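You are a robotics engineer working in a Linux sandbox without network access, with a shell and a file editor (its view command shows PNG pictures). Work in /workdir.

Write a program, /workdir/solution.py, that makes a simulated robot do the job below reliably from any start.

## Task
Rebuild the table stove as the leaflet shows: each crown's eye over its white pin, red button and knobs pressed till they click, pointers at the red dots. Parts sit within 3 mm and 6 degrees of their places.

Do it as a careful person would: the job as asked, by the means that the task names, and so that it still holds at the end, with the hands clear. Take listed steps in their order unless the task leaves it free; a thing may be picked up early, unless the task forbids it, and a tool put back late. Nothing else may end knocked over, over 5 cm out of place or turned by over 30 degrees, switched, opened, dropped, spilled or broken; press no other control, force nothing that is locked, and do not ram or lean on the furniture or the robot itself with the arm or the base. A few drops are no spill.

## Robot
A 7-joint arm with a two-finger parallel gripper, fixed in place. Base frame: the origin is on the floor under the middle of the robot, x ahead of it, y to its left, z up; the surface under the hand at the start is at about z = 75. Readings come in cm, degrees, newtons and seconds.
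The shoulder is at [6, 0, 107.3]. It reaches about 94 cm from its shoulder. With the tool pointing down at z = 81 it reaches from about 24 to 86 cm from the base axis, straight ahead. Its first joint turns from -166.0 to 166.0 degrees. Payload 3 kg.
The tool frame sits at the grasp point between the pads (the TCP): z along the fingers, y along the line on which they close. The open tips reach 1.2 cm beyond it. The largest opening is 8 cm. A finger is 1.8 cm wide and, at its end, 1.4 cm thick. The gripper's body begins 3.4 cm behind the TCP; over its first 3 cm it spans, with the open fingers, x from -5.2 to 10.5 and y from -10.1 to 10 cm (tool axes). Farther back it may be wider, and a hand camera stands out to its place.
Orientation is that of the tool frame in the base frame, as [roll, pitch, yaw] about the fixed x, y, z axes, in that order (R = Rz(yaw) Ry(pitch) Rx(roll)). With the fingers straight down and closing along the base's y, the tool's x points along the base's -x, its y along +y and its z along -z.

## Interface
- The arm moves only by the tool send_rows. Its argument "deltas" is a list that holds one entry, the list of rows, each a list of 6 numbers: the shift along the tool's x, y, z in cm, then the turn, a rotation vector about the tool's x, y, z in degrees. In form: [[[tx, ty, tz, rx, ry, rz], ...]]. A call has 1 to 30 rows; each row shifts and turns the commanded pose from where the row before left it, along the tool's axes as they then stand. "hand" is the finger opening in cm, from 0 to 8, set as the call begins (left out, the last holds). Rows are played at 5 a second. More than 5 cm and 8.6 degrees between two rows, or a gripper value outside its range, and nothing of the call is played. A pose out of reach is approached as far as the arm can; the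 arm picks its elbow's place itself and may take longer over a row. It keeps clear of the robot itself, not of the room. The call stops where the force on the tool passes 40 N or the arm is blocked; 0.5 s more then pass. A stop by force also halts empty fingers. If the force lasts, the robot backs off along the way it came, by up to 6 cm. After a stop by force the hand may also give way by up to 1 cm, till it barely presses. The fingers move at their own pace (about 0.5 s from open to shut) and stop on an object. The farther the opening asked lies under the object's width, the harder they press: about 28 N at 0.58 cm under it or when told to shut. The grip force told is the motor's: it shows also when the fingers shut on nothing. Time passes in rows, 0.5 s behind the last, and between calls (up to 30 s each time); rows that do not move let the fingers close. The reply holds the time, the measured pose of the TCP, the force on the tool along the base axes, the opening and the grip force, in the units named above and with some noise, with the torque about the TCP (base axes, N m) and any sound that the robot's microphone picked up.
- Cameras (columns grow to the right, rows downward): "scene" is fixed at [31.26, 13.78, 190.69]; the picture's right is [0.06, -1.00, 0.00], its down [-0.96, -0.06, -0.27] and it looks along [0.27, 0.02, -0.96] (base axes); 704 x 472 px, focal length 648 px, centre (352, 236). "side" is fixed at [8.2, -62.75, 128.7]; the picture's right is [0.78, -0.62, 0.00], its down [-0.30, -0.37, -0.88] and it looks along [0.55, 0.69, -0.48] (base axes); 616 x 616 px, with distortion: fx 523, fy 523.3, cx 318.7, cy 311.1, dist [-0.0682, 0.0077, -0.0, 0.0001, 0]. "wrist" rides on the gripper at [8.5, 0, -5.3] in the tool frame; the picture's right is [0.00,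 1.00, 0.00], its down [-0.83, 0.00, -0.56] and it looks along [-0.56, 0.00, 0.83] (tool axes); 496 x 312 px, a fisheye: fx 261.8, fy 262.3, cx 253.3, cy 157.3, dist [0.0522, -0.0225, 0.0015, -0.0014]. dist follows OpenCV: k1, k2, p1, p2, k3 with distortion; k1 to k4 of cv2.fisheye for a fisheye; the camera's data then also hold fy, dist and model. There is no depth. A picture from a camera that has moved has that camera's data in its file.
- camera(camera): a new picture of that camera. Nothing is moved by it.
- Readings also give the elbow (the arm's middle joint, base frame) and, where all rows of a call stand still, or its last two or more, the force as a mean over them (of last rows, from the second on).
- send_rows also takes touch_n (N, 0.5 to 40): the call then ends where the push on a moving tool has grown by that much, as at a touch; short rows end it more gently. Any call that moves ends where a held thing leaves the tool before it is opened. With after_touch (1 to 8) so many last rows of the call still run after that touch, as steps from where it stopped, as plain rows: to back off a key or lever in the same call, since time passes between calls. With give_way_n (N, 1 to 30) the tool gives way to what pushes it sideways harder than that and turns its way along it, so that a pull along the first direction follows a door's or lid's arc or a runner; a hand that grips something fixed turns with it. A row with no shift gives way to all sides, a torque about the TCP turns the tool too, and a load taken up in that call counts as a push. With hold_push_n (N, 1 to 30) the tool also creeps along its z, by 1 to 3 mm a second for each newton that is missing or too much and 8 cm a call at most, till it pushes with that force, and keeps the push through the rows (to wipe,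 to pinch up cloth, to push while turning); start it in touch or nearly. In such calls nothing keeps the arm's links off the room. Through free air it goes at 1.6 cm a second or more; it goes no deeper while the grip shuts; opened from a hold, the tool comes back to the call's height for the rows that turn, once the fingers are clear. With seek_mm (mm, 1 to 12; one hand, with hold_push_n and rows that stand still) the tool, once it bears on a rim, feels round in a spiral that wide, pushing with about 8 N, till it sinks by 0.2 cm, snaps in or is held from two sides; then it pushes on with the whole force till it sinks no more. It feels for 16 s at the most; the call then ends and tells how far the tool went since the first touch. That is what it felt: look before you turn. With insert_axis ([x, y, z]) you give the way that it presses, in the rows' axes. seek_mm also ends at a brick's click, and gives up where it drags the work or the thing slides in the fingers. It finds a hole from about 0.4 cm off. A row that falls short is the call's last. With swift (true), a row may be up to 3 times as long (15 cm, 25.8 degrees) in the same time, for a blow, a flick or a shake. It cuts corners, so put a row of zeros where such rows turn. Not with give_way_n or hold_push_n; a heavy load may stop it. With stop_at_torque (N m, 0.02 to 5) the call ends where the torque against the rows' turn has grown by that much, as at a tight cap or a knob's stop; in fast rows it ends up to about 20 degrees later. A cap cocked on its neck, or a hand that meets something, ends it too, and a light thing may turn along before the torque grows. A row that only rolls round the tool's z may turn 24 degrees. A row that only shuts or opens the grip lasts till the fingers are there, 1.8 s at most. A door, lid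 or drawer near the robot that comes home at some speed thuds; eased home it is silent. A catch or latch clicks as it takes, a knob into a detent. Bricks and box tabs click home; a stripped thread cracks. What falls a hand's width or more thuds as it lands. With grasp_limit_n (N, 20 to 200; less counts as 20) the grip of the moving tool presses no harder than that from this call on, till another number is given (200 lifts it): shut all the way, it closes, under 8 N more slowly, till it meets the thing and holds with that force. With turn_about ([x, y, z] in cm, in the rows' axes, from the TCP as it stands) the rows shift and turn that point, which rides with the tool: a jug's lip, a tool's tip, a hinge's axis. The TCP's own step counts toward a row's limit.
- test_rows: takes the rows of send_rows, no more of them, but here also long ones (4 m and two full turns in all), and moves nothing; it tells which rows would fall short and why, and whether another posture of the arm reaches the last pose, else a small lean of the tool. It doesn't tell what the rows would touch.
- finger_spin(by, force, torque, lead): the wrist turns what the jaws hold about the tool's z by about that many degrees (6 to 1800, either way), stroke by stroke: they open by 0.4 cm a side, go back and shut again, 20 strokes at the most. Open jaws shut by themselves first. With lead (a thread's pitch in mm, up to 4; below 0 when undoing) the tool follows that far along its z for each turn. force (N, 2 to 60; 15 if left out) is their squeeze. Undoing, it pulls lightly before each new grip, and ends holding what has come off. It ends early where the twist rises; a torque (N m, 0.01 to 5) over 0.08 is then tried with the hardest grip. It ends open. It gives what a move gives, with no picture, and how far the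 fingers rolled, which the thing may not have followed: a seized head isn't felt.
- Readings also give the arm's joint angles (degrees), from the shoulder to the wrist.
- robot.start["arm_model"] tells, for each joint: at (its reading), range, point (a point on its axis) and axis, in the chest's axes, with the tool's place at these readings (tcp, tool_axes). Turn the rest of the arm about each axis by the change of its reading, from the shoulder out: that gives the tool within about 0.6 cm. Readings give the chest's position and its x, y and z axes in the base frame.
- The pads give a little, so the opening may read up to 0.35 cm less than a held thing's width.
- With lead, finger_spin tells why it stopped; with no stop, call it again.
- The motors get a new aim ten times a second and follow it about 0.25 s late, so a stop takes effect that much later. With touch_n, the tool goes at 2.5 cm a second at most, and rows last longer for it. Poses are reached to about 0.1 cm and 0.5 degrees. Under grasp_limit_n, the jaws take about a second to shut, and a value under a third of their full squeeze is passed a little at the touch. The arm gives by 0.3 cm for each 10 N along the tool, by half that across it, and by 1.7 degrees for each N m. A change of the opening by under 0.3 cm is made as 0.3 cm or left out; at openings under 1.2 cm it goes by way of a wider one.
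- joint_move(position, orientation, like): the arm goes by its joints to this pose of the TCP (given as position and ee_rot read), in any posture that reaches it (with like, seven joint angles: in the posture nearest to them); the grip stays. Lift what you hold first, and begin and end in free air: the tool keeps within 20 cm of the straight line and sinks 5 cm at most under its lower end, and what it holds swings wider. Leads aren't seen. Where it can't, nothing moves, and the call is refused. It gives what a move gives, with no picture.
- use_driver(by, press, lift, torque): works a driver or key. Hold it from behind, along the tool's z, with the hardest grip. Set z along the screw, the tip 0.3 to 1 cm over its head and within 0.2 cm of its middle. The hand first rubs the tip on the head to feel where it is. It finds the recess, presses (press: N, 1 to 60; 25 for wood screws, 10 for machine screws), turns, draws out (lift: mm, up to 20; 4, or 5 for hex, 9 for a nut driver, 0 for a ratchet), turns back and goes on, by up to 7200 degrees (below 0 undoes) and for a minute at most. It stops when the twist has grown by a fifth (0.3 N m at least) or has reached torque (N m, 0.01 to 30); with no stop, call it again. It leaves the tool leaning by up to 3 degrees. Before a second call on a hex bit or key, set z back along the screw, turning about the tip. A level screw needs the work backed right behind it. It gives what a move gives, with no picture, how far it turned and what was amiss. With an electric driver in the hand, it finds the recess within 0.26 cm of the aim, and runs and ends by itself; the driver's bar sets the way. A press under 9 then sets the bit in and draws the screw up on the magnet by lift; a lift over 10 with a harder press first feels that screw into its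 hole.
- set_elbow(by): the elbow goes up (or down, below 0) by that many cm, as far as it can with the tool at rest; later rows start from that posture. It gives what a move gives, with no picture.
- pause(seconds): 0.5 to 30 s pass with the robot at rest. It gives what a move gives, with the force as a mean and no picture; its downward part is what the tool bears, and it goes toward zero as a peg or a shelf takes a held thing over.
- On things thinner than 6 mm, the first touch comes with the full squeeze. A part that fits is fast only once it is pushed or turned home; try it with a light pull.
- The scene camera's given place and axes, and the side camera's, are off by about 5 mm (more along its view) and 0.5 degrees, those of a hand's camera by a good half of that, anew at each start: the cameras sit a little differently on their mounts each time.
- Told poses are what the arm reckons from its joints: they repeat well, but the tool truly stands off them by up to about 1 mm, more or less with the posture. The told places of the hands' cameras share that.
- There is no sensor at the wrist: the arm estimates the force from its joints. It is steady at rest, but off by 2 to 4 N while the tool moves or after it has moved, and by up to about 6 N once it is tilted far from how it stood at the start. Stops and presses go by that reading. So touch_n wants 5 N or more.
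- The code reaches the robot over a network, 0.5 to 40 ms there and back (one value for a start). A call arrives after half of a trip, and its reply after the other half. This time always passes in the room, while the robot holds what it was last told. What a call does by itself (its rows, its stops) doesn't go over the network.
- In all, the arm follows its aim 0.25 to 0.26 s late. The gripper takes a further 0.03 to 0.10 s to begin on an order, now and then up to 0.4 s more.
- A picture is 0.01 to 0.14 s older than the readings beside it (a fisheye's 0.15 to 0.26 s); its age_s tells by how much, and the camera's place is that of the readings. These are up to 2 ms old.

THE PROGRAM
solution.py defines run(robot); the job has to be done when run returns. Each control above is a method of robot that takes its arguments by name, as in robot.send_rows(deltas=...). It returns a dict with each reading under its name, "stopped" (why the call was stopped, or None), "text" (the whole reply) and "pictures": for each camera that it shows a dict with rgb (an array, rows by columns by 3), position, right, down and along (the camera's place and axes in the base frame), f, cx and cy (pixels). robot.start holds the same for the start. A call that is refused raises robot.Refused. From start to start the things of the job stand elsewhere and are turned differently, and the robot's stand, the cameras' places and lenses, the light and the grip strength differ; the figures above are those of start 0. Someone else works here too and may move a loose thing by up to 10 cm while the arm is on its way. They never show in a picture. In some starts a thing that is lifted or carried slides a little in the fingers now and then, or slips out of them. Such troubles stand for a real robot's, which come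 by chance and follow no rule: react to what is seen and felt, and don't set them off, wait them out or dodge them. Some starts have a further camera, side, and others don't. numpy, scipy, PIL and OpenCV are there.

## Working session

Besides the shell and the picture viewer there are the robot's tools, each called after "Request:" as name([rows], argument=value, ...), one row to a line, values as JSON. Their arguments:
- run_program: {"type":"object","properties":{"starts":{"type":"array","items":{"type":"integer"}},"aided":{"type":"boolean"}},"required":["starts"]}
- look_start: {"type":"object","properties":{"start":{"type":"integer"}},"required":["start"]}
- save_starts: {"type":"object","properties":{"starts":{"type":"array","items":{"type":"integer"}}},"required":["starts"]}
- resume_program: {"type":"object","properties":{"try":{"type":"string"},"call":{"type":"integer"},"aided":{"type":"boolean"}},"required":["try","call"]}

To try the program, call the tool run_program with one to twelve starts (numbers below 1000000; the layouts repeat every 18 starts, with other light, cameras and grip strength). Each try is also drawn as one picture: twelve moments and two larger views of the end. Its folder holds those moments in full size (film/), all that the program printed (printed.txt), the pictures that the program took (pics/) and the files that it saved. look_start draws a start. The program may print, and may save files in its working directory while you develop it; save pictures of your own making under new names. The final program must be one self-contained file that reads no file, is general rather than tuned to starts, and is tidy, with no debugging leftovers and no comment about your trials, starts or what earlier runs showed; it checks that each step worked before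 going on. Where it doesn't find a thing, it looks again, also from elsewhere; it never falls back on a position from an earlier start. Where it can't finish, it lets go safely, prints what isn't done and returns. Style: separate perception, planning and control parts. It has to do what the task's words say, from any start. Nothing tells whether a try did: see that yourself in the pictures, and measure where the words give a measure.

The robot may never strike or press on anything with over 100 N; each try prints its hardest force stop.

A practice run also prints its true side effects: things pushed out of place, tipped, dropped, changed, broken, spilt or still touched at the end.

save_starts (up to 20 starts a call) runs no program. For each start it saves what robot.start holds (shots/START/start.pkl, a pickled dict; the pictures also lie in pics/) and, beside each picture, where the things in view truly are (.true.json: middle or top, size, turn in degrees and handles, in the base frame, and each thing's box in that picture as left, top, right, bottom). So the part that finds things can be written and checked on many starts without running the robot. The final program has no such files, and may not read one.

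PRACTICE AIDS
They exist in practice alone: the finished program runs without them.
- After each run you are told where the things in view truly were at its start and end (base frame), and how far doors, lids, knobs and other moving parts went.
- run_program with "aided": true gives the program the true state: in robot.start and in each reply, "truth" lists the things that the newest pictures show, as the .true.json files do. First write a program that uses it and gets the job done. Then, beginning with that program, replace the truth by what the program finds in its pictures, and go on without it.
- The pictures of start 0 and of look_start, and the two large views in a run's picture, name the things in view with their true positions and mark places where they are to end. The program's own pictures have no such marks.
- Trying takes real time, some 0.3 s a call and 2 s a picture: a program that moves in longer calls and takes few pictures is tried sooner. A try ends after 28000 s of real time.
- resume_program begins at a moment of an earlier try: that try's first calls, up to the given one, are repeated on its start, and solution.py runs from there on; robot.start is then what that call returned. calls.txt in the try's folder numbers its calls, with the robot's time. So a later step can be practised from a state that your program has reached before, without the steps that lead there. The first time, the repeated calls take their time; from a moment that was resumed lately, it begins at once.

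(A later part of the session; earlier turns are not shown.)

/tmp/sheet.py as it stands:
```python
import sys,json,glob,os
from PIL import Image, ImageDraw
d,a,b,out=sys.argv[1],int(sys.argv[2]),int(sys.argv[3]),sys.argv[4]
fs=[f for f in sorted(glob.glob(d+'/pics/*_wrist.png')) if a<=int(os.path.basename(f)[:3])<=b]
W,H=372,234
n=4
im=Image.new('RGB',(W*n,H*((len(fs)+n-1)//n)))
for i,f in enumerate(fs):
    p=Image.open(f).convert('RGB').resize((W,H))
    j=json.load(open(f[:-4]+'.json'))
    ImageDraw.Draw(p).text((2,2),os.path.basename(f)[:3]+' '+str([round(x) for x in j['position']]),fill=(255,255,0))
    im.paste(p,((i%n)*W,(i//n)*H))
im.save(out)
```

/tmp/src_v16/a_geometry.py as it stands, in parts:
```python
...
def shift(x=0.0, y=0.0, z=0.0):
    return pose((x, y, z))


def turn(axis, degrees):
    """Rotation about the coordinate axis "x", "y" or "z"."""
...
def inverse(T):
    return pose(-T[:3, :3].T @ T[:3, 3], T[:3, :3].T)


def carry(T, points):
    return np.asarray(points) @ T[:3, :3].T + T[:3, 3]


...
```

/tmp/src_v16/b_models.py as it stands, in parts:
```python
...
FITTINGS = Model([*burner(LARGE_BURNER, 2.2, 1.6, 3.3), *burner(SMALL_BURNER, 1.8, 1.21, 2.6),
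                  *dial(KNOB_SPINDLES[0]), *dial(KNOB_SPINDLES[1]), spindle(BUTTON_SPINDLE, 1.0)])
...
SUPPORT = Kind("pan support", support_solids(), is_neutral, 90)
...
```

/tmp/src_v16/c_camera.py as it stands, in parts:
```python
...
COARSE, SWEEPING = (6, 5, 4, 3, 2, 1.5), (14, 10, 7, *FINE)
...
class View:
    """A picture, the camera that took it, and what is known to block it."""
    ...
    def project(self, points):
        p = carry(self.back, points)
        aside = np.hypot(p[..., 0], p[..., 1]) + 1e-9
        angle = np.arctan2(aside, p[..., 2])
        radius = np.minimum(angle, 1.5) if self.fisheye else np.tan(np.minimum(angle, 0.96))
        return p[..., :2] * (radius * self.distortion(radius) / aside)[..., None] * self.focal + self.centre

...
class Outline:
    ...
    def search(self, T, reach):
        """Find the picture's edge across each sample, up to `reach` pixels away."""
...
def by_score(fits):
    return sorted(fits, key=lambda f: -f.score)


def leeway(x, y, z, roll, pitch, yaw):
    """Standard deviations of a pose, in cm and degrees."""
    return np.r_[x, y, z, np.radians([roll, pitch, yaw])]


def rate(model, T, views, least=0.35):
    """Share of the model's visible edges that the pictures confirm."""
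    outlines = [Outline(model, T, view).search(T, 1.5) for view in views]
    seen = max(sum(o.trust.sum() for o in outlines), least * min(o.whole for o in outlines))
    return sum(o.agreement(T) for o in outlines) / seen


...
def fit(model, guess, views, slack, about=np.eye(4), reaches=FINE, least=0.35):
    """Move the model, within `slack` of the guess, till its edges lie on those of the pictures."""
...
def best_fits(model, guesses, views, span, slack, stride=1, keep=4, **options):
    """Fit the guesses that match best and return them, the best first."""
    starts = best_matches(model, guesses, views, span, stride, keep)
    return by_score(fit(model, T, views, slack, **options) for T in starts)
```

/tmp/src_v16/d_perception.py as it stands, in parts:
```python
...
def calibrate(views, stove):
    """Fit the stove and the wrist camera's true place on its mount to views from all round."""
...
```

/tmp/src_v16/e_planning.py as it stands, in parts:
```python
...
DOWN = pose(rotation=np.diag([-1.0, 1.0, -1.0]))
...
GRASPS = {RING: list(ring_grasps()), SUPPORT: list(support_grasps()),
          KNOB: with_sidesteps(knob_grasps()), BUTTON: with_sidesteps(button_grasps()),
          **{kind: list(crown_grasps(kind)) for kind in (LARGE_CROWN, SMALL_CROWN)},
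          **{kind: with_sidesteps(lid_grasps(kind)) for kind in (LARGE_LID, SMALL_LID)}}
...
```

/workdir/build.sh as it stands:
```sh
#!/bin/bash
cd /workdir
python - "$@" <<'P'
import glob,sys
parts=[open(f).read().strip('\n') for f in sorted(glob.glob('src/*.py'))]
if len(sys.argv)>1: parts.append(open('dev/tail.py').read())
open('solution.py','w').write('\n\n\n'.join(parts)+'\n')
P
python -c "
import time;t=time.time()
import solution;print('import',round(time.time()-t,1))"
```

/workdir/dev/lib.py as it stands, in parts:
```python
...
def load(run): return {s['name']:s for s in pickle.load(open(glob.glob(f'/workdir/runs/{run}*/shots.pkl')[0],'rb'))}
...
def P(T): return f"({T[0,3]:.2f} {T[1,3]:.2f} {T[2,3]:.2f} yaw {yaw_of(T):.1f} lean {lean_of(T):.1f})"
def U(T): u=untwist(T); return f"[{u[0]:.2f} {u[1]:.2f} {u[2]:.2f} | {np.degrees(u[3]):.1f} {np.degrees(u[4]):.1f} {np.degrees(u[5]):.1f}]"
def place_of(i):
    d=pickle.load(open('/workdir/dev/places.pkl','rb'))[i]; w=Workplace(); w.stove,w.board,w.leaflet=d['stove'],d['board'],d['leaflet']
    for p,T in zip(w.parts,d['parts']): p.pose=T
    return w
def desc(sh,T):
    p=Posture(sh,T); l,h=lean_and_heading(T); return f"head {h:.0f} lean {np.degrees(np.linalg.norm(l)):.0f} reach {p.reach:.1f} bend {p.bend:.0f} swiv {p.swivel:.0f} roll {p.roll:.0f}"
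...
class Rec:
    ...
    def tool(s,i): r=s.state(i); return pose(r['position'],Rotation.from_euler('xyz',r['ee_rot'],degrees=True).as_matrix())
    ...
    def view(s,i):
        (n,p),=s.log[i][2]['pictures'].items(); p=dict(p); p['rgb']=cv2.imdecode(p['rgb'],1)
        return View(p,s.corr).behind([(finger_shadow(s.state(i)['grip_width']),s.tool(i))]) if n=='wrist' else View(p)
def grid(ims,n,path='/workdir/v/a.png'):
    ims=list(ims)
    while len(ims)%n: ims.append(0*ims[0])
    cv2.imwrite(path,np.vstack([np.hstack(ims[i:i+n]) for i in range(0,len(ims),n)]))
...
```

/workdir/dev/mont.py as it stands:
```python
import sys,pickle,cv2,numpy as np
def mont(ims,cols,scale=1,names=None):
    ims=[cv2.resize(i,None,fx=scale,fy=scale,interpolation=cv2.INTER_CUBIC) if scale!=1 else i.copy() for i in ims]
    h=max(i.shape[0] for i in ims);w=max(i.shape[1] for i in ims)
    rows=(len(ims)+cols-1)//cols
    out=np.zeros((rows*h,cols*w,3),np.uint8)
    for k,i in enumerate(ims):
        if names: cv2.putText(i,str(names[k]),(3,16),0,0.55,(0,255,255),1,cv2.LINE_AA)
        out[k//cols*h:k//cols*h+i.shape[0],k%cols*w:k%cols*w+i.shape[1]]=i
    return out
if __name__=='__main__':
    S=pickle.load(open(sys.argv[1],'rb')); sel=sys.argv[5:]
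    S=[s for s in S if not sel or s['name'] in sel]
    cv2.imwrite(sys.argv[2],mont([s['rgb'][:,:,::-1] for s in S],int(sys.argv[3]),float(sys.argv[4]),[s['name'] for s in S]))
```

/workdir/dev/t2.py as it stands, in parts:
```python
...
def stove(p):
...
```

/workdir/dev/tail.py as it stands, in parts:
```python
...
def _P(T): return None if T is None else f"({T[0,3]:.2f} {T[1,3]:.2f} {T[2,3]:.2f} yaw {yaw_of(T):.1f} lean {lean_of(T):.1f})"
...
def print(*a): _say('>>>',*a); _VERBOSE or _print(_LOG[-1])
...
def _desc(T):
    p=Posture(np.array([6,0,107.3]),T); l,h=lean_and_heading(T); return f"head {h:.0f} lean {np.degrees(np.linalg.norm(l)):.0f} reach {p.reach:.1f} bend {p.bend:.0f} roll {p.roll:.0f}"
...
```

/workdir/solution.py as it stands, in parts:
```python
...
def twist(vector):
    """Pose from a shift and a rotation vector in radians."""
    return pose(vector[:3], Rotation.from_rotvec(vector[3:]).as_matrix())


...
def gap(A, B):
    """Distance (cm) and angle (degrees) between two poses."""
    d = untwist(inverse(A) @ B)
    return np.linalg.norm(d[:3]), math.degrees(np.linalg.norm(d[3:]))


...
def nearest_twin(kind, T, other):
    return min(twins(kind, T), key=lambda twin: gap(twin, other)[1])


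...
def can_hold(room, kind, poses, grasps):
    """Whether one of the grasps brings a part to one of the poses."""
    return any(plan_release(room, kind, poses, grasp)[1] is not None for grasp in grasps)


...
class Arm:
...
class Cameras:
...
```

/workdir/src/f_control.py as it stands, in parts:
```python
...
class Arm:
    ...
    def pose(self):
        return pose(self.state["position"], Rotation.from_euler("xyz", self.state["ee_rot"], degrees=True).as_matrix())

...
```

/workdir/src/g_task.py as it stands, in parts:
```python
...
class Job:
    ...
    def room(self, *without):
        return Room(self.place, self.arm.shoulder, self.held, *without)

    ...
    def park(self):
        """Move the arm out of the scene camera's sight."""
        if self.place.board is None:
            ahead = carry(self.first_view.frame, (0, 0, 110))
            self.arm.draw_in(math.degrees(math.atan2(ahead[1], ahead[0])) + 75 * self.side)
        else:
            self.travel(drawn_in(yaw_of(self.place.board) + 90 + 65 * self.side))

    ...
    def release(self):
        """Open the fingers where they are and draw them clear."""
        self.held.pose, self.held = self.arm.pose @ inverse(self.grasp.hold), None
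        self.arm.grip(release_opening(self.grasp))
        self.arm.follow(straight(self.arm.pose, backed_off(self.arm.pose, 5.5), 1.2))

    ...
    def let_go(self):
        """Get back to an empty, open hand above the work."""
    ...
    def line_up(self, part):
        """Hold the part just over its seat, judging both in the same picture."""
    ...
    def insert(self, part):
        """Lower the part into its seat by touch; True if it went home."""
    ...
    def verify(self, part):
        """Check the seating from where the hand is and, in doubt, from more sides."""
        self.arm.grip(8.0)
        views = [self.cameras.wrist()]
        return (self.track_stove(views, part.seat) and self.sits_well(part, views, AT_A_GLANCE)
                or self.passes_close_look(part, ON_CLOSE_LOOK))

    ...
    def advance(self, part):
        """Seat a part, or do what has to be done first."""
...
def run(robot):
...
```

View /tmp/s245.png

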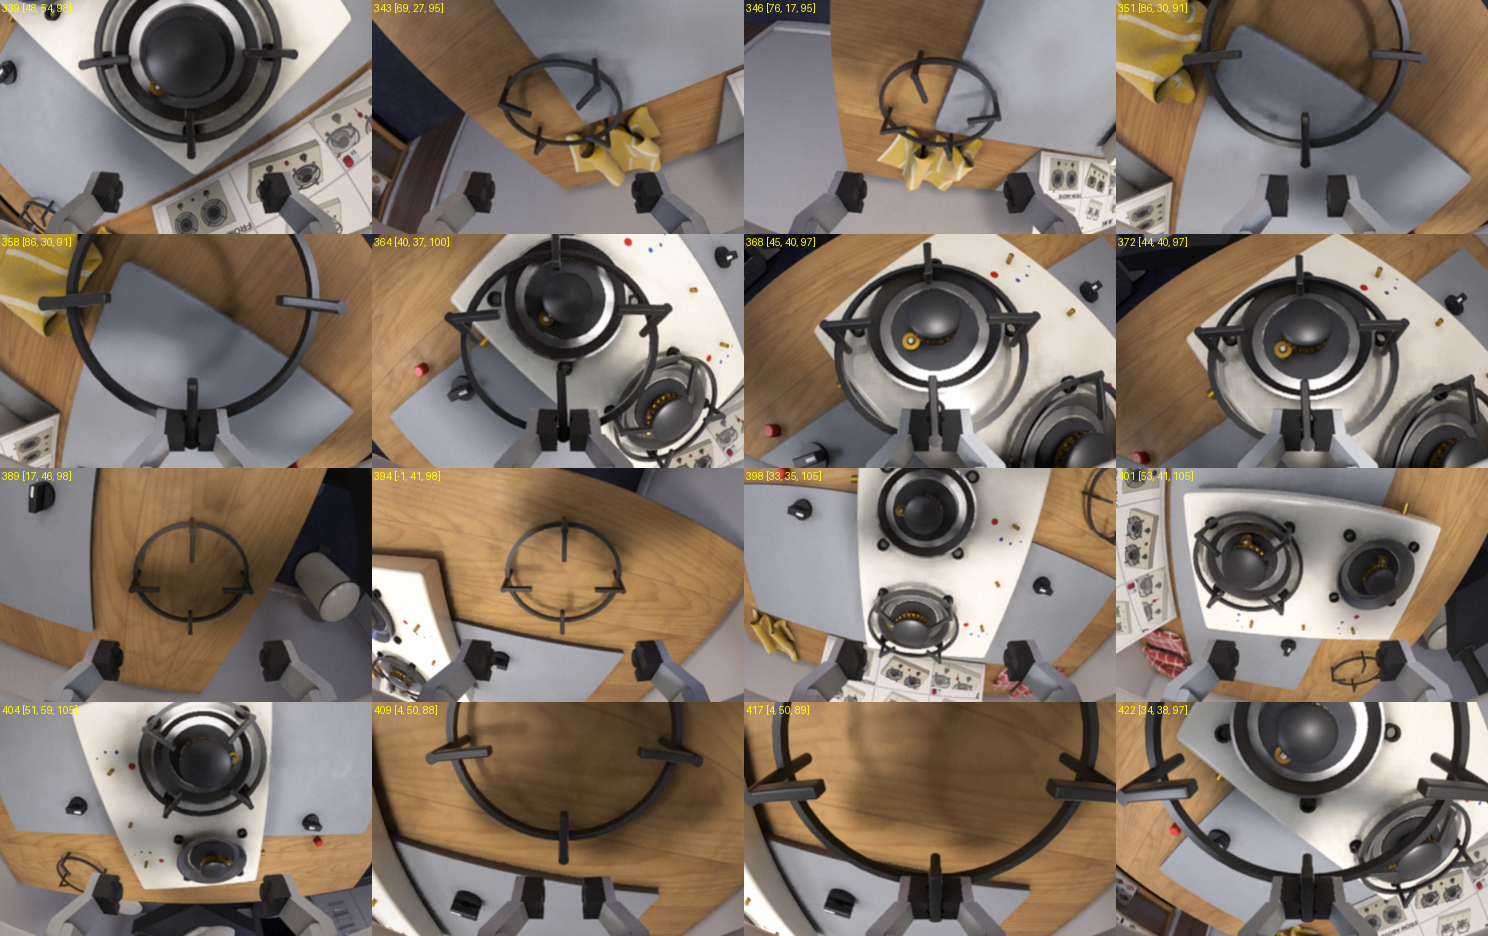

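```bash
cd /workdir; export OMP_NUM_THREADS=1 OPENBLAS_NUM_THREADS=1; cat runs/077_start245/pics/364_wrist.json | head -c 900; echo; sed -n 1,75p src/c_camera.py; grep -n "def find_in_hand" -A22 src/d_perception.py; grep -n "def find_slipped_support" -A22 src/d_perception.py
```

```text
{"position": [39.62, 37.44, 100.35], "right": [-0.2346, 0.9696, 0.0702], "down": [0.9421, 0.2089, 0.2624], "along": [0.2397, 0.1277, -0.9624], "f": 261.8, "cx": 253.3, "cy": 157.3, "fy": 262.3, "dist": [0.0522, -0.0225, 0.0015, -0.0014], "model": "fisheye", "age_s": 0.253}
# ============================================================================
# Perception: pictures, and fitting a model's edges to them
# ============================================================================

GAMMA = 2.2
EDGE_NOISE = 0.6
FINE = (5, 3.5, 2.5, 2, 1.5)  # pixels within which edges are sought, round by round
COARSE, SWEEPING = (6, 5, 4, 3, 2, 1.5), (14, 10, 7, *FINE)
GREY_AND_HUES = np.array([[1 / 3, 0.6, 0.35], [1 / 3, 0.0, -0.7], [1 / 3, -0.6, 0.35]], np.float32)


class View:
    """A picture, the camera that took it, and what is known to block it."""

    def __init__(self, picture, correction=None):
        self.rgb = np.asarray(picture["rgb"], np.float32)
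        self.told = pose(picture["position"],
                         Rotation.from_matrix(np.column_stack(
                             [picture["right"], picture["down"], picture["along"]])).as_matrix())
        self.place(self.told if correction is None else self.told @ correction)
        self.focal = np.array([picture["f"], picture.get("fy", picture["f"])])
        self.centre = np.array([picture["cx"], picture["cy"]]) - 0.5
        self.fisheye = picture.get("model") == "fisheye"
        dist = np.r_[picture.get("dist", []), np.zeros(5)]
        self.radial = dist[:4] if self.fisheye else np.r_[dist[[0, 1, 4]], 0]
        self.blockers, self.fields = [], {}
        self.signal = cv2.GaussianBlur((self.rgb / 255) ** GAMMA, (0, 0), 0.7) @ GREY_AND_HUES
        grey = cv2.GaussianBlur(self.rgb.mean(2), (0, 0), 0.7)
        self.grain = float(np.median(np.abs(np.diff(grey, axis=1)))) + 0.15

    def place(self, frame):
        self.frame, self.back, self.eye = frame, inverse(frame), frame[:3, 3]

    def behind(self, bodies):
        """The same view with further bodies, as (model, pose), in the way."""
        view = copy.copy(self)
        view.blockers = [*self.blockers, *bodies]
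        return view

    def distortion(self, radius):
        s, k = radius * radius, self.radial
        return 1 + s * (k[0] + s * (k[1] + s * (k[2] + s * k[3])))

    def project(self, points):
        p = carry(self.back, points)
        aside = np.hypot(p[..., 0], p[..., 1]) + 1e-9
        angle = np.arctan2(aside, p[..., 2])
        radius = np.minimum(angle, 1.5) if self.fisheye else np.tan(np.minimum(angle, 0.96))
        return p[..., :2] * (radius * self.distortion(radius) / aside)[..., None] * self.focal + self.centre

    def at_level(self, pixels, level):
        """The points at a height that the pixels show."""
        offset = (np.asarray(pixels) - self.centre) / self.focal
        radius = seen = np.linalg.norm(offset, axis=-1, keepdims=True)
        for _ in range(6):
            radius = seen / self.distortion(radius)
        angle = radius if self.fisheye else np.arctan(radius)
        rays = np.concatenate([unit(offset) * np.sin(angle), np.cos(angle)], axis=-1) @ self.frame[:3, :3].T
        return self.eye + rays * (level - self.eye[2]) / np.minimum(rays[..., 2:], -0.05)

    def contains(self, pixels, margin=4):
        size = np.array(self.rgb.shape[1::-1])
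        return ((pixels > margin) & (pixels < size - 1 - margin)).all(axis=-1)

    def pick(self, image, points):
        """The values of an image, as large as the picture, where the points appear."""
        columns, rows = np.round(self.project(points)).astype(int).T
        return image[rows, columns]

    def sees(self, points):
        seen = self.contains(self.project(points))
        for model, T in self.blockers:
            if seen.any():
                back = inverse(T)
                seen[seen] = ~model.hides(carry(back, points[seen]), carry(back, self.eye))
508:def find_in_hand(kind, tool, hold, view):
509-    """Fit a held part; `hold` is the tool's expected pose in the part's frame."""
510-    spin = 0.5 if kind is KNOB else 1.5  # a knob's bar lies flat against the pads
511-    slack = leeway(0.4, 0.1, 0.3, 4, 7, 4) if kind.wide else leeway(0.2, 0.03, 0.12, 0.7, 4, spin)
512-
513-    def slid(slides, reaches):
514-        return [fit(kind.model, tool @ slide @ inverse(hold), [view], slack, hold, reaches, 0.2) for slide in slides]
515-
516-    slides = [np.eye(4), shift(z=0.4), shift(0.4), shift(-0.4), turn("y", 10), turn("y", -10)]
517-    fits = slid(slides, FINE) + slid(slides, SWEEPING)
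518-    if kind.wide:
519-        fits += slid((turn(axis, angle) for axis in "xz" for angle in (-10, -5, 5, 10)), SWEEPING)
520-    if by_score(fits)[0].score < CONVINCING:
521-        fits += slid((shift(x, 0, z) @ turn("y", angle) for x in (-0.6, 0, 0.6) for z in (0, 0.6)
522-                      for angle in (-24, -12, 0, 12, 24)), SWEEPING if kind.wide else FINE)
523-    best = max(fits, key=lambda f: f.score + 0.04 * (f is fits[0]))
524-    return best if kind.wide else refit(kind, best.pose, [view], slack, inverse(best.pose) @ tool)
464:def find_slipped_support(guesses, views, slack):
465-    """Fit a pan support that may have slid and sunk over the table's edge, where it glints against the floor."""
466-    about, starts = pose(SUPPORT.middle), best_matches(SUPPORT.core, guesses, views, 4.5, 2, 6)
467-    ring = best_fits(SUPPORT.core, starts, views, 1.5, slack, keep=3, about=about, reaches=SWEEPING)[0]
468-    return fit(GLINTING_SUPPORT, fit_turn(SUPPORT, ring.pose, views, slack, about).pose, views, slack, about, SWEEPING)
469-
470-
471-def find_near(part, point, views, workplace):
472-    """Fit a loose part to close views of a point: flat on the ground if they allow it, else as it lies."""
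473-    kind, slack = part.kind, leeway(1, 1, 0.5, 4, 4, 8)
474-    seat, pile = workplace.stove @ part.seat, workplace.pile_height(point, kind.radius)
475-
476-    def credit(T):
477-        return colouring(kind, T, views) * workplace.admits(kind, T)
478-
479-    def weighed(found):
480-        return found._replace(score=found.score * credit(found.pose))
481-
482-    def also_on_top(guesses):
483-        return guesses + [shift(z=pile) @ T for T in guesses if pile > 0.5]
484-
485-    guesses = also_on_top(standing_guesses(kind, point, workplace.ground))
486-    fits = [identify(kind, guesses + ([] if part.pose is None else [part.pose]), views, credit, 2.0, slack)]
```

```bash
cd /workdir; export OMP_NUM_THREADS=1 OPENBLAS_NUM_THREADS=1; cat > dev/t132.py <<'E'
exec(open('dev/lib.py').read())
d='runs/077_start245/pics/'
def V(n,c=None):
    j=json.load(open(d+f'{n:03d}_wrist.json')); j['rgb']=cv2.imread(d+f'{n:03d}_wrist.png')[:,:,::-1]; return View(j,c)
vs=[V(n) for n in (5,9,12,16,20,24)]
g=shift(41.7,47.8,81.2)@turn('z',-122)
r=best_fits(FITTINGS,[g,g@turn('y',-2.3),g@turn('y',2.3)],vs,3.0,leeway(1,1,1,2,2,3),2,reaches=COARSE)[0]
S0,corr=calibrate(vs,r.pose); print(P(S0),U(corr))
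S1=shift(40.0-41.7,47.7-47.8,-0.05)@pose(S0[:3,3])@turn('z',-5)@pose(-S0[:3,3])@S0
mount=shift(8.5,0,-5.3)@pose(rotation=np.array([[0,1,0],[-0.8261,0,-0.5635],[-0.5635,0,0.8261]]).T)
ims=[]
for n in (339,358,364,368,372,398):
    v=V(n,corr); tool=v.told@inverse(mount)
    print(n,'tool',P(tool),desc(np.array([6,0,107.3]),tool),'rate old/new',round(rate(FITTINGS,S0,[v]),2),round(rate(FITTINGS,S1,[v]),2))
    if n in (358,364,368,372):
        gr=[x for x in GRASPS[SUPPORT] if x.cost<0.9]
        fs=[]
        for x in gr[::2]:
            for a in (-30,0,30):
                h=x.hold@turn('y',a)
                fs.append(fit(SUPPORT.model,tool@inverse(h),[v],leeway(0.4,0.1,0.3,4,7,4),h,SWEEPING,0.2))
        f=by_score(fs)[0]; print('   support',round(f.score,2),P(f.pose),'hold',U(inverse(f.pose)@tool@DOWN),'lowest',carry(f.pose,SUPPORT.cloud)[:,2].min().round(1))
    im=v.rgb[:,:,::-1].astype(np.uint8).copy(); im=cv2.resize(im,None,fx=1.4,fy=1.4)
    for S,col in ((S0,(0,255,0)),(S1,(255,0,255))):
        c=np.array([(-18,-12,0),(18,-12,0),(18,12,0),(-18,12,0),(-18,-12,0)])
        for a,b in zip(c,c[1:]):
            for p in v.project(carry(S,np.linspace(a,b,60))): cv2.circle(im,tuple(int(x*1.4) for x in p),1,col,-1)
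    ims.append(im)
grid(ims,2,'/tmp/s245b.png')
E
python3 dev/t132.py
```

```text
(40.98 48.22 81.10 yaw -122.3 lean 2.3) [-0.06 -0.13 -0.08 | -0.2 -0.2 -0.2]
339 tool (54.63 55.13 91.31 yaw -0.6 lean 168.0) head 10 lean 12 reach 68.2 bend 75 swiv 3 roll 34 rate old/new 0.32 0.05
358 tool (78.79 32.21 84.94 yaw -177.6 lean 173.0) head 166 lean 7 reach 68.7 bend 54 swiv 2 roll -139 rate old/new 0.0 0.0
   support 0.68 (84.05 30.96 79.15 yaw 120.9 lean 13.0) hold [4.64 4.64 4.43 | -8.0 18.8 45.0] lowest 77.5
364 tool (45.62 39.45 92.59 yaw -10.1 lean 160.5) head 14 lean 19 reach 53.3 bend 64 swiv 8 roll 19 rate old/new 0.4 0.06
   support 0.55 (42.21 38.85 84.99 yaw -29.9 lean 32.5) hold [4.95 4.94 4.57 | -18.9 48.9 39.4] lowest 81.1
368 tool (46.04 40.39 87.08 yaw 7.1 lean 130.4) head 11 lean 50 reach 64.0 bend 98 swiv 18 roll 21 rate old/new 0.06 0.06
   support 0.6 (40.06 39.11 81.76 yaw -32.2 lean 7.5) hold [4.77 4.78 4.49 | -21.0 54.3 38.6] lowest 80.8
372 tool (44.47 40.01 86.85 yaw 3.3 lean 124.6) head 8 lean 55 reach 63.7 bend 101 swiv 23 roll 21 rate old/new 0.06 0.26
   support 0.2 (38.14 38.97 82.57 yaw -34.7 lean 2.4) hold [4.59 4.63 4.12 | -20.7 54.1 38.6] lowest 82.3
398 tool (36.99 42.59 99.59 yaw 90.2 lean 179.8) head 60 lean 0 reach 45.8 bend 50 swiv 0 roll -6 rate old/new 0.08 0.48
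```

View /tmp/s245b.png

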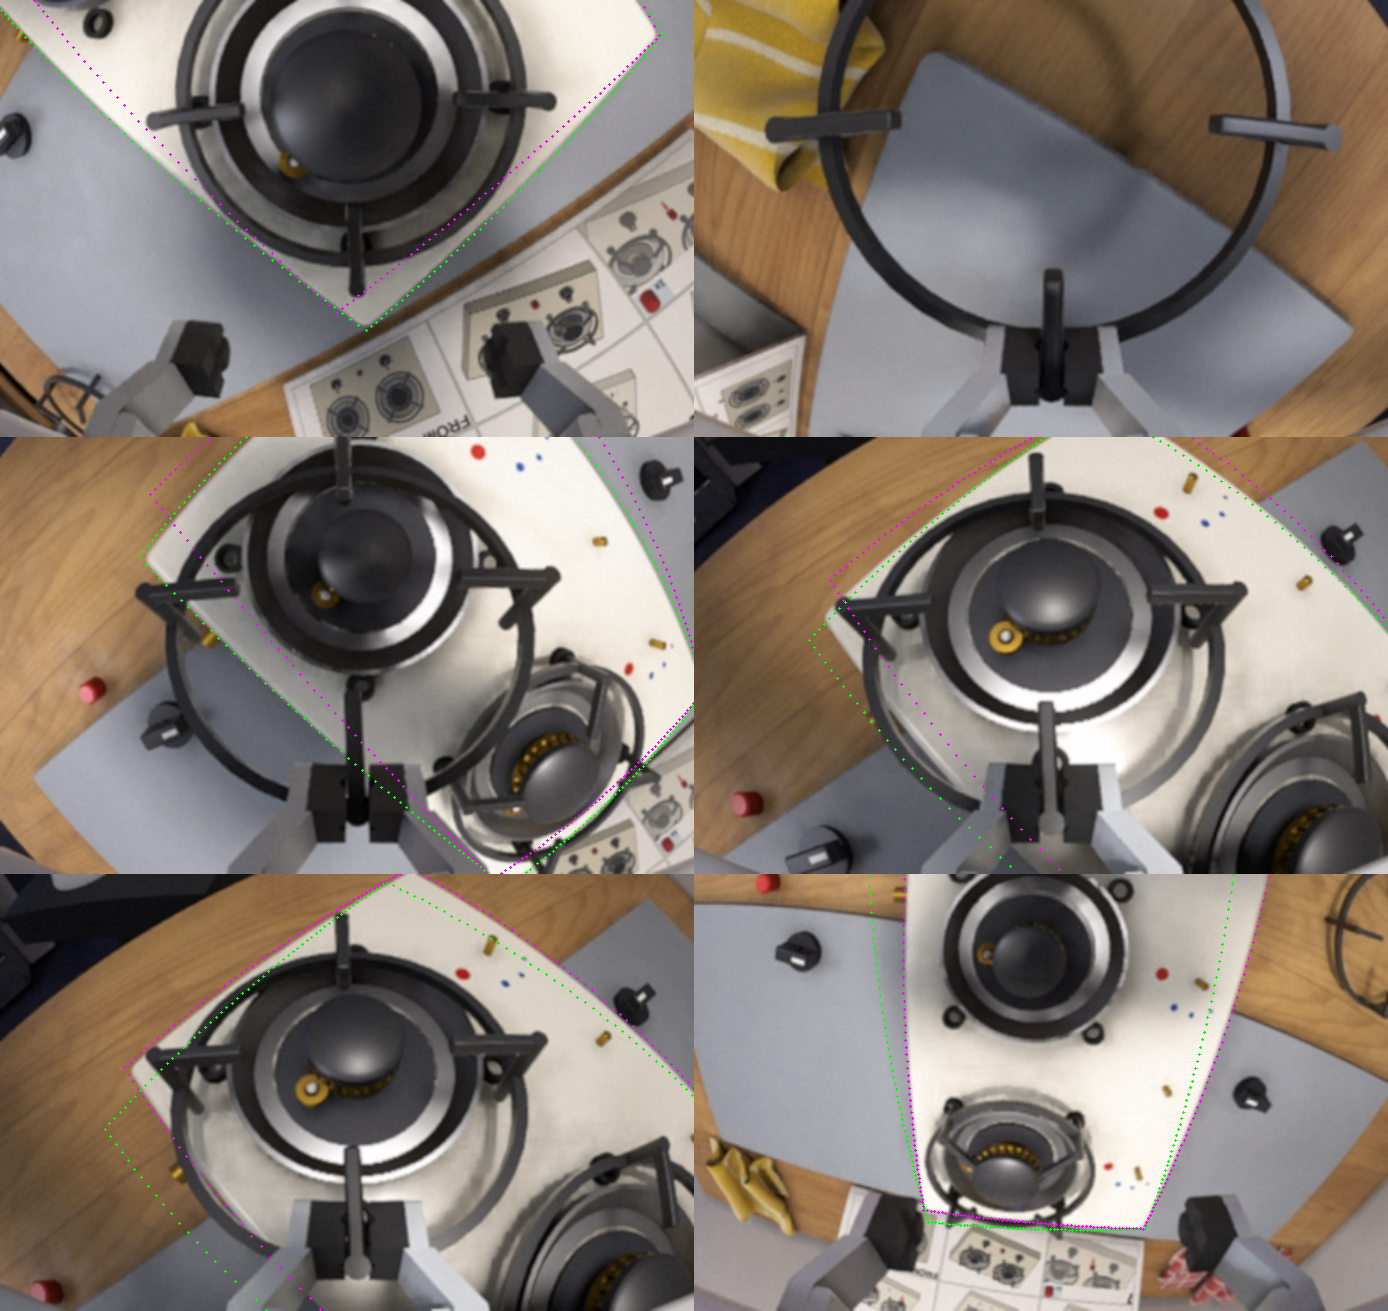

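```bash
cd /workdir; python3 - <<'E'
import glob,re,numpy as np
rows=[];n=0
for f in sorted(glob.glob('runs/0[5-7]*/log.txt')):
    L=open(f).read().split('\n'); part=None; k=0
    for i,l in enumerate(L):
        m=re.search(r'plan_grasp (.*?) cost',l)
        if m: part=m.group(1); k=0
        m=re.search(r'find_in_hand score (\S+) change \[(.*?)\]',l)
        if m:
            u=np.array(m.group(2).replace('|','').split(),float); a=np.linalg.norm(u[3:]); k+=1
            if k==2: n+=1
            if k>1 and a>8: rows.append((f.split('/')[1],part,k,round(a),m.group(1)))
print(n,'carries');print(len(rows))
for r in rows: print(r)
E
grep -n "def line_up" -A16 src/g_task.py
```

```text
957 carries
9
('053_start25', 'right pan support', 2, 11, '0.11')
('054_start23', 'right pan support', 2, 9, '0.85')
('061_start25', 'right pan support', 2, 15, '0.77')
('061_start38', 'left pan support', 2, 15, '0.76')
('065_start126', 'right pan support', 2, 8, '0.79')
('065_start132', 'red button', 5, 12, '0.87')
('065_start132', 'red button', 3, 13, '0.86')
('065_start133', 'left pan support', 2, 27, '0.81')
('069_start198', 'left pan support', 2, 13, '0.82')
342:    def line_up(self, part):
343-        """Hold the part just over its seat, judging both in the same picture."""
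344-        height = ENTRY[part.kind] + 0.7
345-        for _ in range(6):
346-            planned = self.grasp.hold
347-            if not self.track_stove([self.look_at_hand()], part.seat):
348-                raise Setback("the stove is not where it was seen")
349-            distance, angle = gap(self.arm.pose, self.over_seat(part, height))
350-            if distance < 0.3 and angle < 2:
351-                return
352-            if gap(planned, self.grasp.hold)[1] > 8 and not can_hold(self.room(), part.kind, [self.goal], [self.grasp]):
353-                self.bring_to_seat(part)
354-            else:
355-                self.arm.settle(self.over_seat(part, height), DESCENT_SHIFT)
356-
357-    def insert(self, part):
358-        """Lower the part into its seat by touch; True if it went home."""
```

```bash
cd /workdir; export OMP_NUM_THREADS=1 OPENBLAS_NUM_THREADS=1; python3 - <<'E'
def sub(f,a,b):
    s=open(f).read(); assert s.count(a)==1,(f,a,s.count(a)); open(f,'w').write(s.replace(a,b))
g='src/g_task.py'
sub(g,'''            if gap(planned, self.grasp.hold)[1] > 8 and not can_hold(self.room(), part.kind, [self.goal], [self.grasp]):
''','''            if gap(planned, self.grasp.hold)[1] > 8:  # it has sagged, and has to be lifted clear first
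''')
E
cat > dev/mk245.py <<'E'
exec(open('dev/lib.py').read())
import base64,subprocess
d='runs/077_start245/pics/'
def V(n,c=None):
    j=json.load(open(d+f'{n:03d}_wrist.json')); j['rgb']=cv2.imread(d+f'{n:03d}_wrist.png')[:,:,::-1]; return View(j,c)
vs=[V(n) for n in (5,9,12,16,20,24)]
g=shift(41.7,47.8,81.2)@turn('z',-122)
r=best_fits(FITTINGS,[g,g@turn('y',-2.3),g@turn('y',2.3)],vs,3.0,leeway(1,1,1,2,2,3),2,reaches=COARSE)[0]
S0,corr=calibrate(vs,r.pose); w=place_of(11); print(P(w.stove),P(S0),P(w.board))
s=dict(stove=S0,board=w.board,leaflet=w.leaflet,corr=corr,parts=[p.pose for p in w.parts])
subprocess.run(['./build.sh','dev'])
open('solution.py','a').write(f'''
import base64
_S=pickle.loads(base64.b64decode({base64.b64encode(pickle.dumps(s))!r}))
def _run(robot):
    a=Arm.__new__(Arm); a.robot=robot; a.state=robot.start; a.shoulder=np.array([6,0,107.3]); a.opening=0.0; a.clicks=0
    c=Cameras.__new__(Cameras); c.robot=robot; c.arm=a; c.corrections={{}}; c.mount=inverse(a.pose)@c.view('wrist').told; c.corrections['wrist']=_S['corr']
    A0,C0,V0=Arm,Cameras,View; g=globals(); g['Arm']=lambda r:a; g['Cameras']=lambda r,x:c; g['View']=lambda p:None
    class R: start={{'pictures':{{'scene':None}}}}
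    j=Job(R); g['Arm'],g['Cameras'],g['View']=A0,C0,V0
    w=j.place; w.stove,w.board,w.leaflet=_S['stove'],_S['board'],_S['leaflet']
    for k,(p,T) in enumerate(zip(w.parts,_S['parts'])): p.pose,p.seated=(w.stove@p.seat,True) if k<7 else (T,False)
    p=j.held=w.parts[7]
    j.grasp=GRASPS[SUPPORT][6]._replace(hold=twist(np.r_[4.64,4.64,4.43,np.radians([-8.0,18.8,45.0])])@DOWN)
    p.pose=a.pose@inverse(j.grasp.hold); j.goal=nearest_twin(SUPPORT,w.stove@p.seat,p.pose)
    try:
        j.line_up(p); _print('lined up',_desc(a.pose)); ok=j.insert(p); _print('insert',ok)
        if ok: j.release(); p.seated=j.verify(p)
        else: j.let_go()
    except Setback as e: _print('setback',e); j.let_go()
    for _ in range(3):
        if not p.seated:
            try: j.advance(p)
            except Setback as e: _print('setback',e); j.let_go()
    _print('seated',p.seated,_P(w.stove)); j.park()
''')
E
python3 dev/mk245.py; python3 -c "import solution"
```

```text
import 0.6
(40.99 48.15 81.28 yaw -122.4 lean 2.9) (40.98 48.22 81.10 yaw -122.3 lean 2.3) (45.79 54.21 76.20 yaw -45.3 lean 0.0)
```

Request:
resume_program(try="077_start245", call=321)

```text
start 245: the program ran to its end; ended at 608 s after 65 calls; force stops 0; side effects: none; picture: runs/078_start245/film.png
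truly, at the start (base frame, cm): cream table stove middle [41.7, 47.8, 79.5], turned -122.0 degrees; steel drip ring middle [14.5, 72.5, 76.9], turned -45.0 degrees; large brass crown middle [37.5, 79.0, 77.2], turned -70.0 degrees; large black burner lid middle [30.8, 72.7, 76.9], turned -45.0 degrees; round pan support middle [26.4, 84.6, 78.5], turned -55.0 degrees; steel drip ring middle [67.0, 15.8, 76.9], turned 166.0 degrees; small brass crown middle [70.5, 46.0, 77.2], turned -20.0 degrees; small black burner lid middle [64.2, 39.3, 76.9], turned -45.0 degrees; round pan support middle [84.6, 31.1, 78.0], turned 31.0 degrees; black stove knob middle [24.7, 61.9, 77.4], turned -140.0 degrees; black stove knob middle [53.6, 28.3, 77.4], turned 36.0 degrees; red spark button middle [53.0, 20.7, 75.9], turned 82.0 degrees; grey stove board middle [45.8, 54.2, 75.6], turned -45.0 degrees
truly, at the end (base frame, cm): cream table stove middle [41.8, 47.7, 79.5], turned -122.0 degrees; steel drip ring middle [48.3, 53.8, 82.3], turned 87.0 degrees; large brass crown middle [49.0, 53.5, 83.1], turned -122.0 degrees; large black burner lid middle [48.6, 53.7, 84.2], turned -3.0 degrees; round pan support middle [48.3, 53.8, 83.9], turned 58.0 degrees; steel drip ring middle [39.1, 38.8, 81.6], turned -133.0 degrees; small brass crown middle [39.5, 38.7, 82.4], turned -123.0 degrees; small black burner lid middle [38.9, 39.0, 83.5], turned -147.0 degrees; round pan support middle [38.9, 38.9, 83.2], turned -122.0 degrees; black stove knob middle [24.7, 61.9, 77.4], turned -140.0 degrees; black stove knob middle [53.6, 28.3, 77.4], turned 36.0 degrees; red spark button middle [53.0, 20.7, 75.9], turned 82.0 degrees
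setback it does not sit in the fingers as it should
seated True (41.04 48.10 81.13 yaw -122.2 lean 2.3)
```

```bash
cd /workdir; cut -c1-220 runs/078_start245/log.txt | head -50; python3 /tmp/sheet.py runs/078_start245 0 999 /tmp/s245c.png
```

```text
#3 t500 find_in_hand score 0.59 change [-0.38 0.02 -0.10 | -1.9 31.4 2.6] width 0.66
#3 t500   fit in track_stove score 0.67 change [-0.02 0.01 0.01 | -0.0 0.0 0.0]
#8 t512 find_in_hand score 0.15 change [1.01 -0.15 -0.07 | -2.7 22.5 -2.8] width 0.72
#9 t518 plan_set_down (8.09 50.39 75.00 yaw 0.0 lean 0.0) head 42 lean 51 reach 63.4 bend 91 roll 22
#25 t543   fit in track_board score 0.85 change [0.31 -0.15 -0.00 | -0.0 0.0 0.1]
#25 t543   identify 2 views score 0.78 marks 0.69 (8.97 51.54 75.02 yaw -2.5 lean 0.2)
#25 t543   fit in find_near score 0.78 change [0.00 0.00 0.02 | -0.2 0.0 0.0]
#25 t543 examine right pan support at [ 8.2 50.4 77. ] -> True (8.97 51.54 75.02 yaw -2.5 lean 0.2)
#25 t543 is_home right pan support False
#34 t556   fit in track_stove score 0.78 change [0.13 0.09 0.00 | 0.1 0.0 -0.1]
#34 t556   turn in sits_well score 0.64 marks 0.50 change [-0.02 -0.10 0.06 | -0.1 -0.2 0.1]
#34 t556 sits_well left pan support True 3v [-0.02 -0.10 0.06 | -0.1 -0.2 0.1] sight 0.97
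#34 t556 sits_well small lid True 3v [-0.13 -0.13 -0.00 | -0.8 0.0 -0.0] sight 1.00
#34 t556 sits_well large lid True 3v [-0.12 0.20 -0.02 | 0.4 1.5 0.0] sight 0.84
#34 t556   turn in sits_well score 0.49 marks 0.41 change [-0.13 -0.07 0.22 | 1.1 2.0 -1.7]
#34 t556 sits_well small crown True 3v [-0.13 -0.07 0.22 | 1.1 2.0 -1.7] sight 0.60
#34 t556   turn in sits_well score 0.52 marks 0.50 change [0.03 -0.03 0.29 | -2.6 -0.9 2.5]
#34 t556 sits_well large crown True 3v [0.03 -0.03 0.29 | -2.6 -0.9 2.5] sight 0.54
#34 t556 sits_well right drip ring True 3v [0.06 0.10 -0.10 | -0.5 -0.1 -0.0] sight 0.84
#34 t556 sits_well left drip ring True 3v [0.07 -0.06 -0.05 | -0.2 -0.4 -0.0] sight 0.74
#34 t556 inspect ==== ['right pan support', 'left knob', 'right knob', 'red button']
#34 t556 plan_grasp right pan support cost 0.0 [4.63 4.63 3.95 | 0.0 0.0 45.0] head 42 lean 0 reach 48.4 bend 27 roll 40
#39 t566   refit score 0.80 marks 0.63 change [-0.00 -0.01 0.02 | 0.2 0.1 0.0]
#46 t575 find_in_hand score 0.74 change [-0.02 0.04 0.04 | -0.0 0.5 -0.4] width 0.69
#51 t584 find_in_hand score 0.71 change [0.06 -0.01 -0.01 | 0.2 0.4 0.1] width 0.69
#51 t584   fit in track_stove score 0.66 change [-0.02 0.01 0.01 | -0.0 0.0 0.1]
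#55 t589 find_in_hand score 0.72 change [-0.02 0.00 -0.02 | -0.1 0.3 0.0] width 0.69
#55 t589   fit in track_stove score 0.63 change [0.01 -0.03 -0.02 | -0.0 -0.0 0.0]
#59 t597    ! stopped in row 13: the force on the tool changed by as much  None [45.29, 40.23, 84.97] [-1.0, 1.8, -1.1] 0.69 
#59 t597 insert right pan support True left [0.05 0.00 -0.07 | 0.0 0.2 -0.0] head 13 lean 1 reach 47.1 bend 31 roll 31 j7 35.4
#64 t603   fit in track_stove score 0.65 change [-0.04 0.06 0.02 | -0.0 0.0 0.1]
#64 t603   turn in sits_well score 0.73 marks 0.50 change [0.06 -0.07 0.06 | -0.2 -0.2 -0.0]
#64 t603 sits_well right pan support True 1v [0.06 -0.07 0.06 | -0.2 -0.2 -0.0] sight 0.63
#64 t603 advance ==== right pan support True
#65 t608 cpu 20
```

View /tmp/s245c.png

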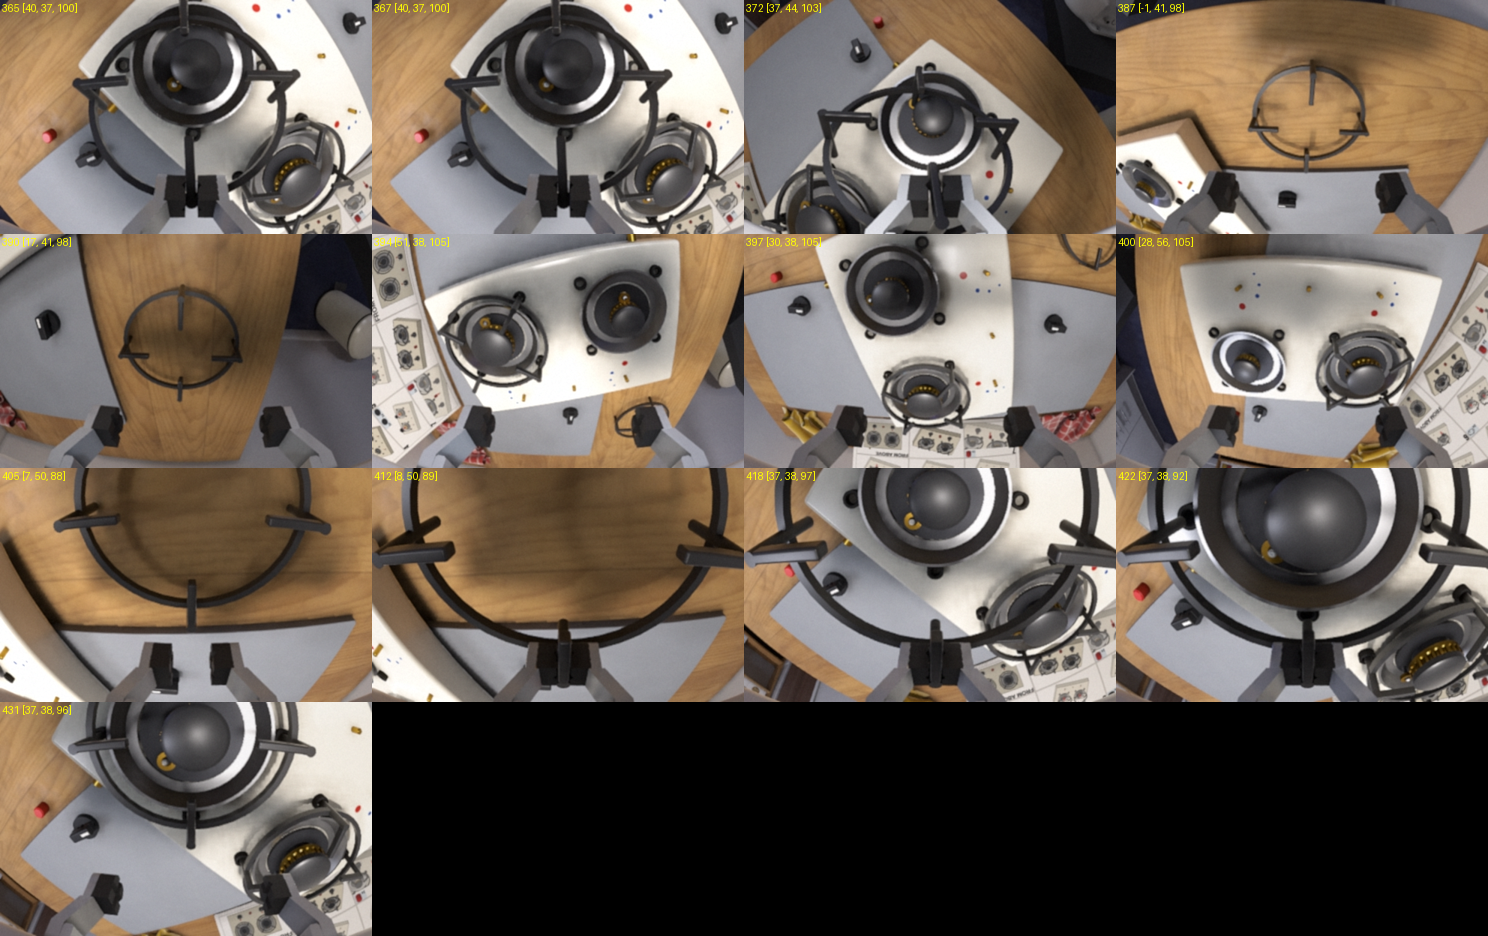

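```bash
cd /workdir; export OMP_NUM_THREADS=1 OPENBLAS_NUM_THREADS=1; ./build.sh; diff /tmp/solution_v16.py solution.py; awk 'length>120' solution.py | wc -l; grep -n "can_hold" solution.py; grep -nE "open\(|pickle|truth|base64|_print|TODO" solution.py; tail -12 solution.py; rm -rf /tmp/src_v17; cp -r src /tmp/src_v17; cp solution.py /tmp/solution_v17.py
```

```text
import 0.8
2284c2284
<             if gap(planned, self.grasp.hold)[1] > 8 and not can_hold(self.room(), part.kind, [self.goal], [self.grasp]):
---
>             if gap(planned, self.grasp.hold)[1] > 8:  # it has sagged, and has to be lifted clear first
0
1542:def can_hold(room, kind, poses, grasps):
2495:        if not (can_hold(self.room(part), SUPPORT, twins(SUPPORT, stroke[0]), GRASPS[SUPPORT]) and any(
988:def in_the_open(point, view, workplace):
1006:                and in_the_open(point, view, workplace) and isolation(kind, pose(point), view) > 0.4):
1166:        if len(rated) < 40 and in_the_open(point, view, workplace):


def run(robot):
    job = Job(robot)
    try:
        job.rebuild()
        job.park()
    except (Setback, Impasse, robot.Refused) as setback:
        print(f"Stopped: {setback}.")
        job.let_go()
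    undone = job.undone()
    print(f"Not done: {'; '.join(undone)}." if undone else "The stove is rebuilt.")
```

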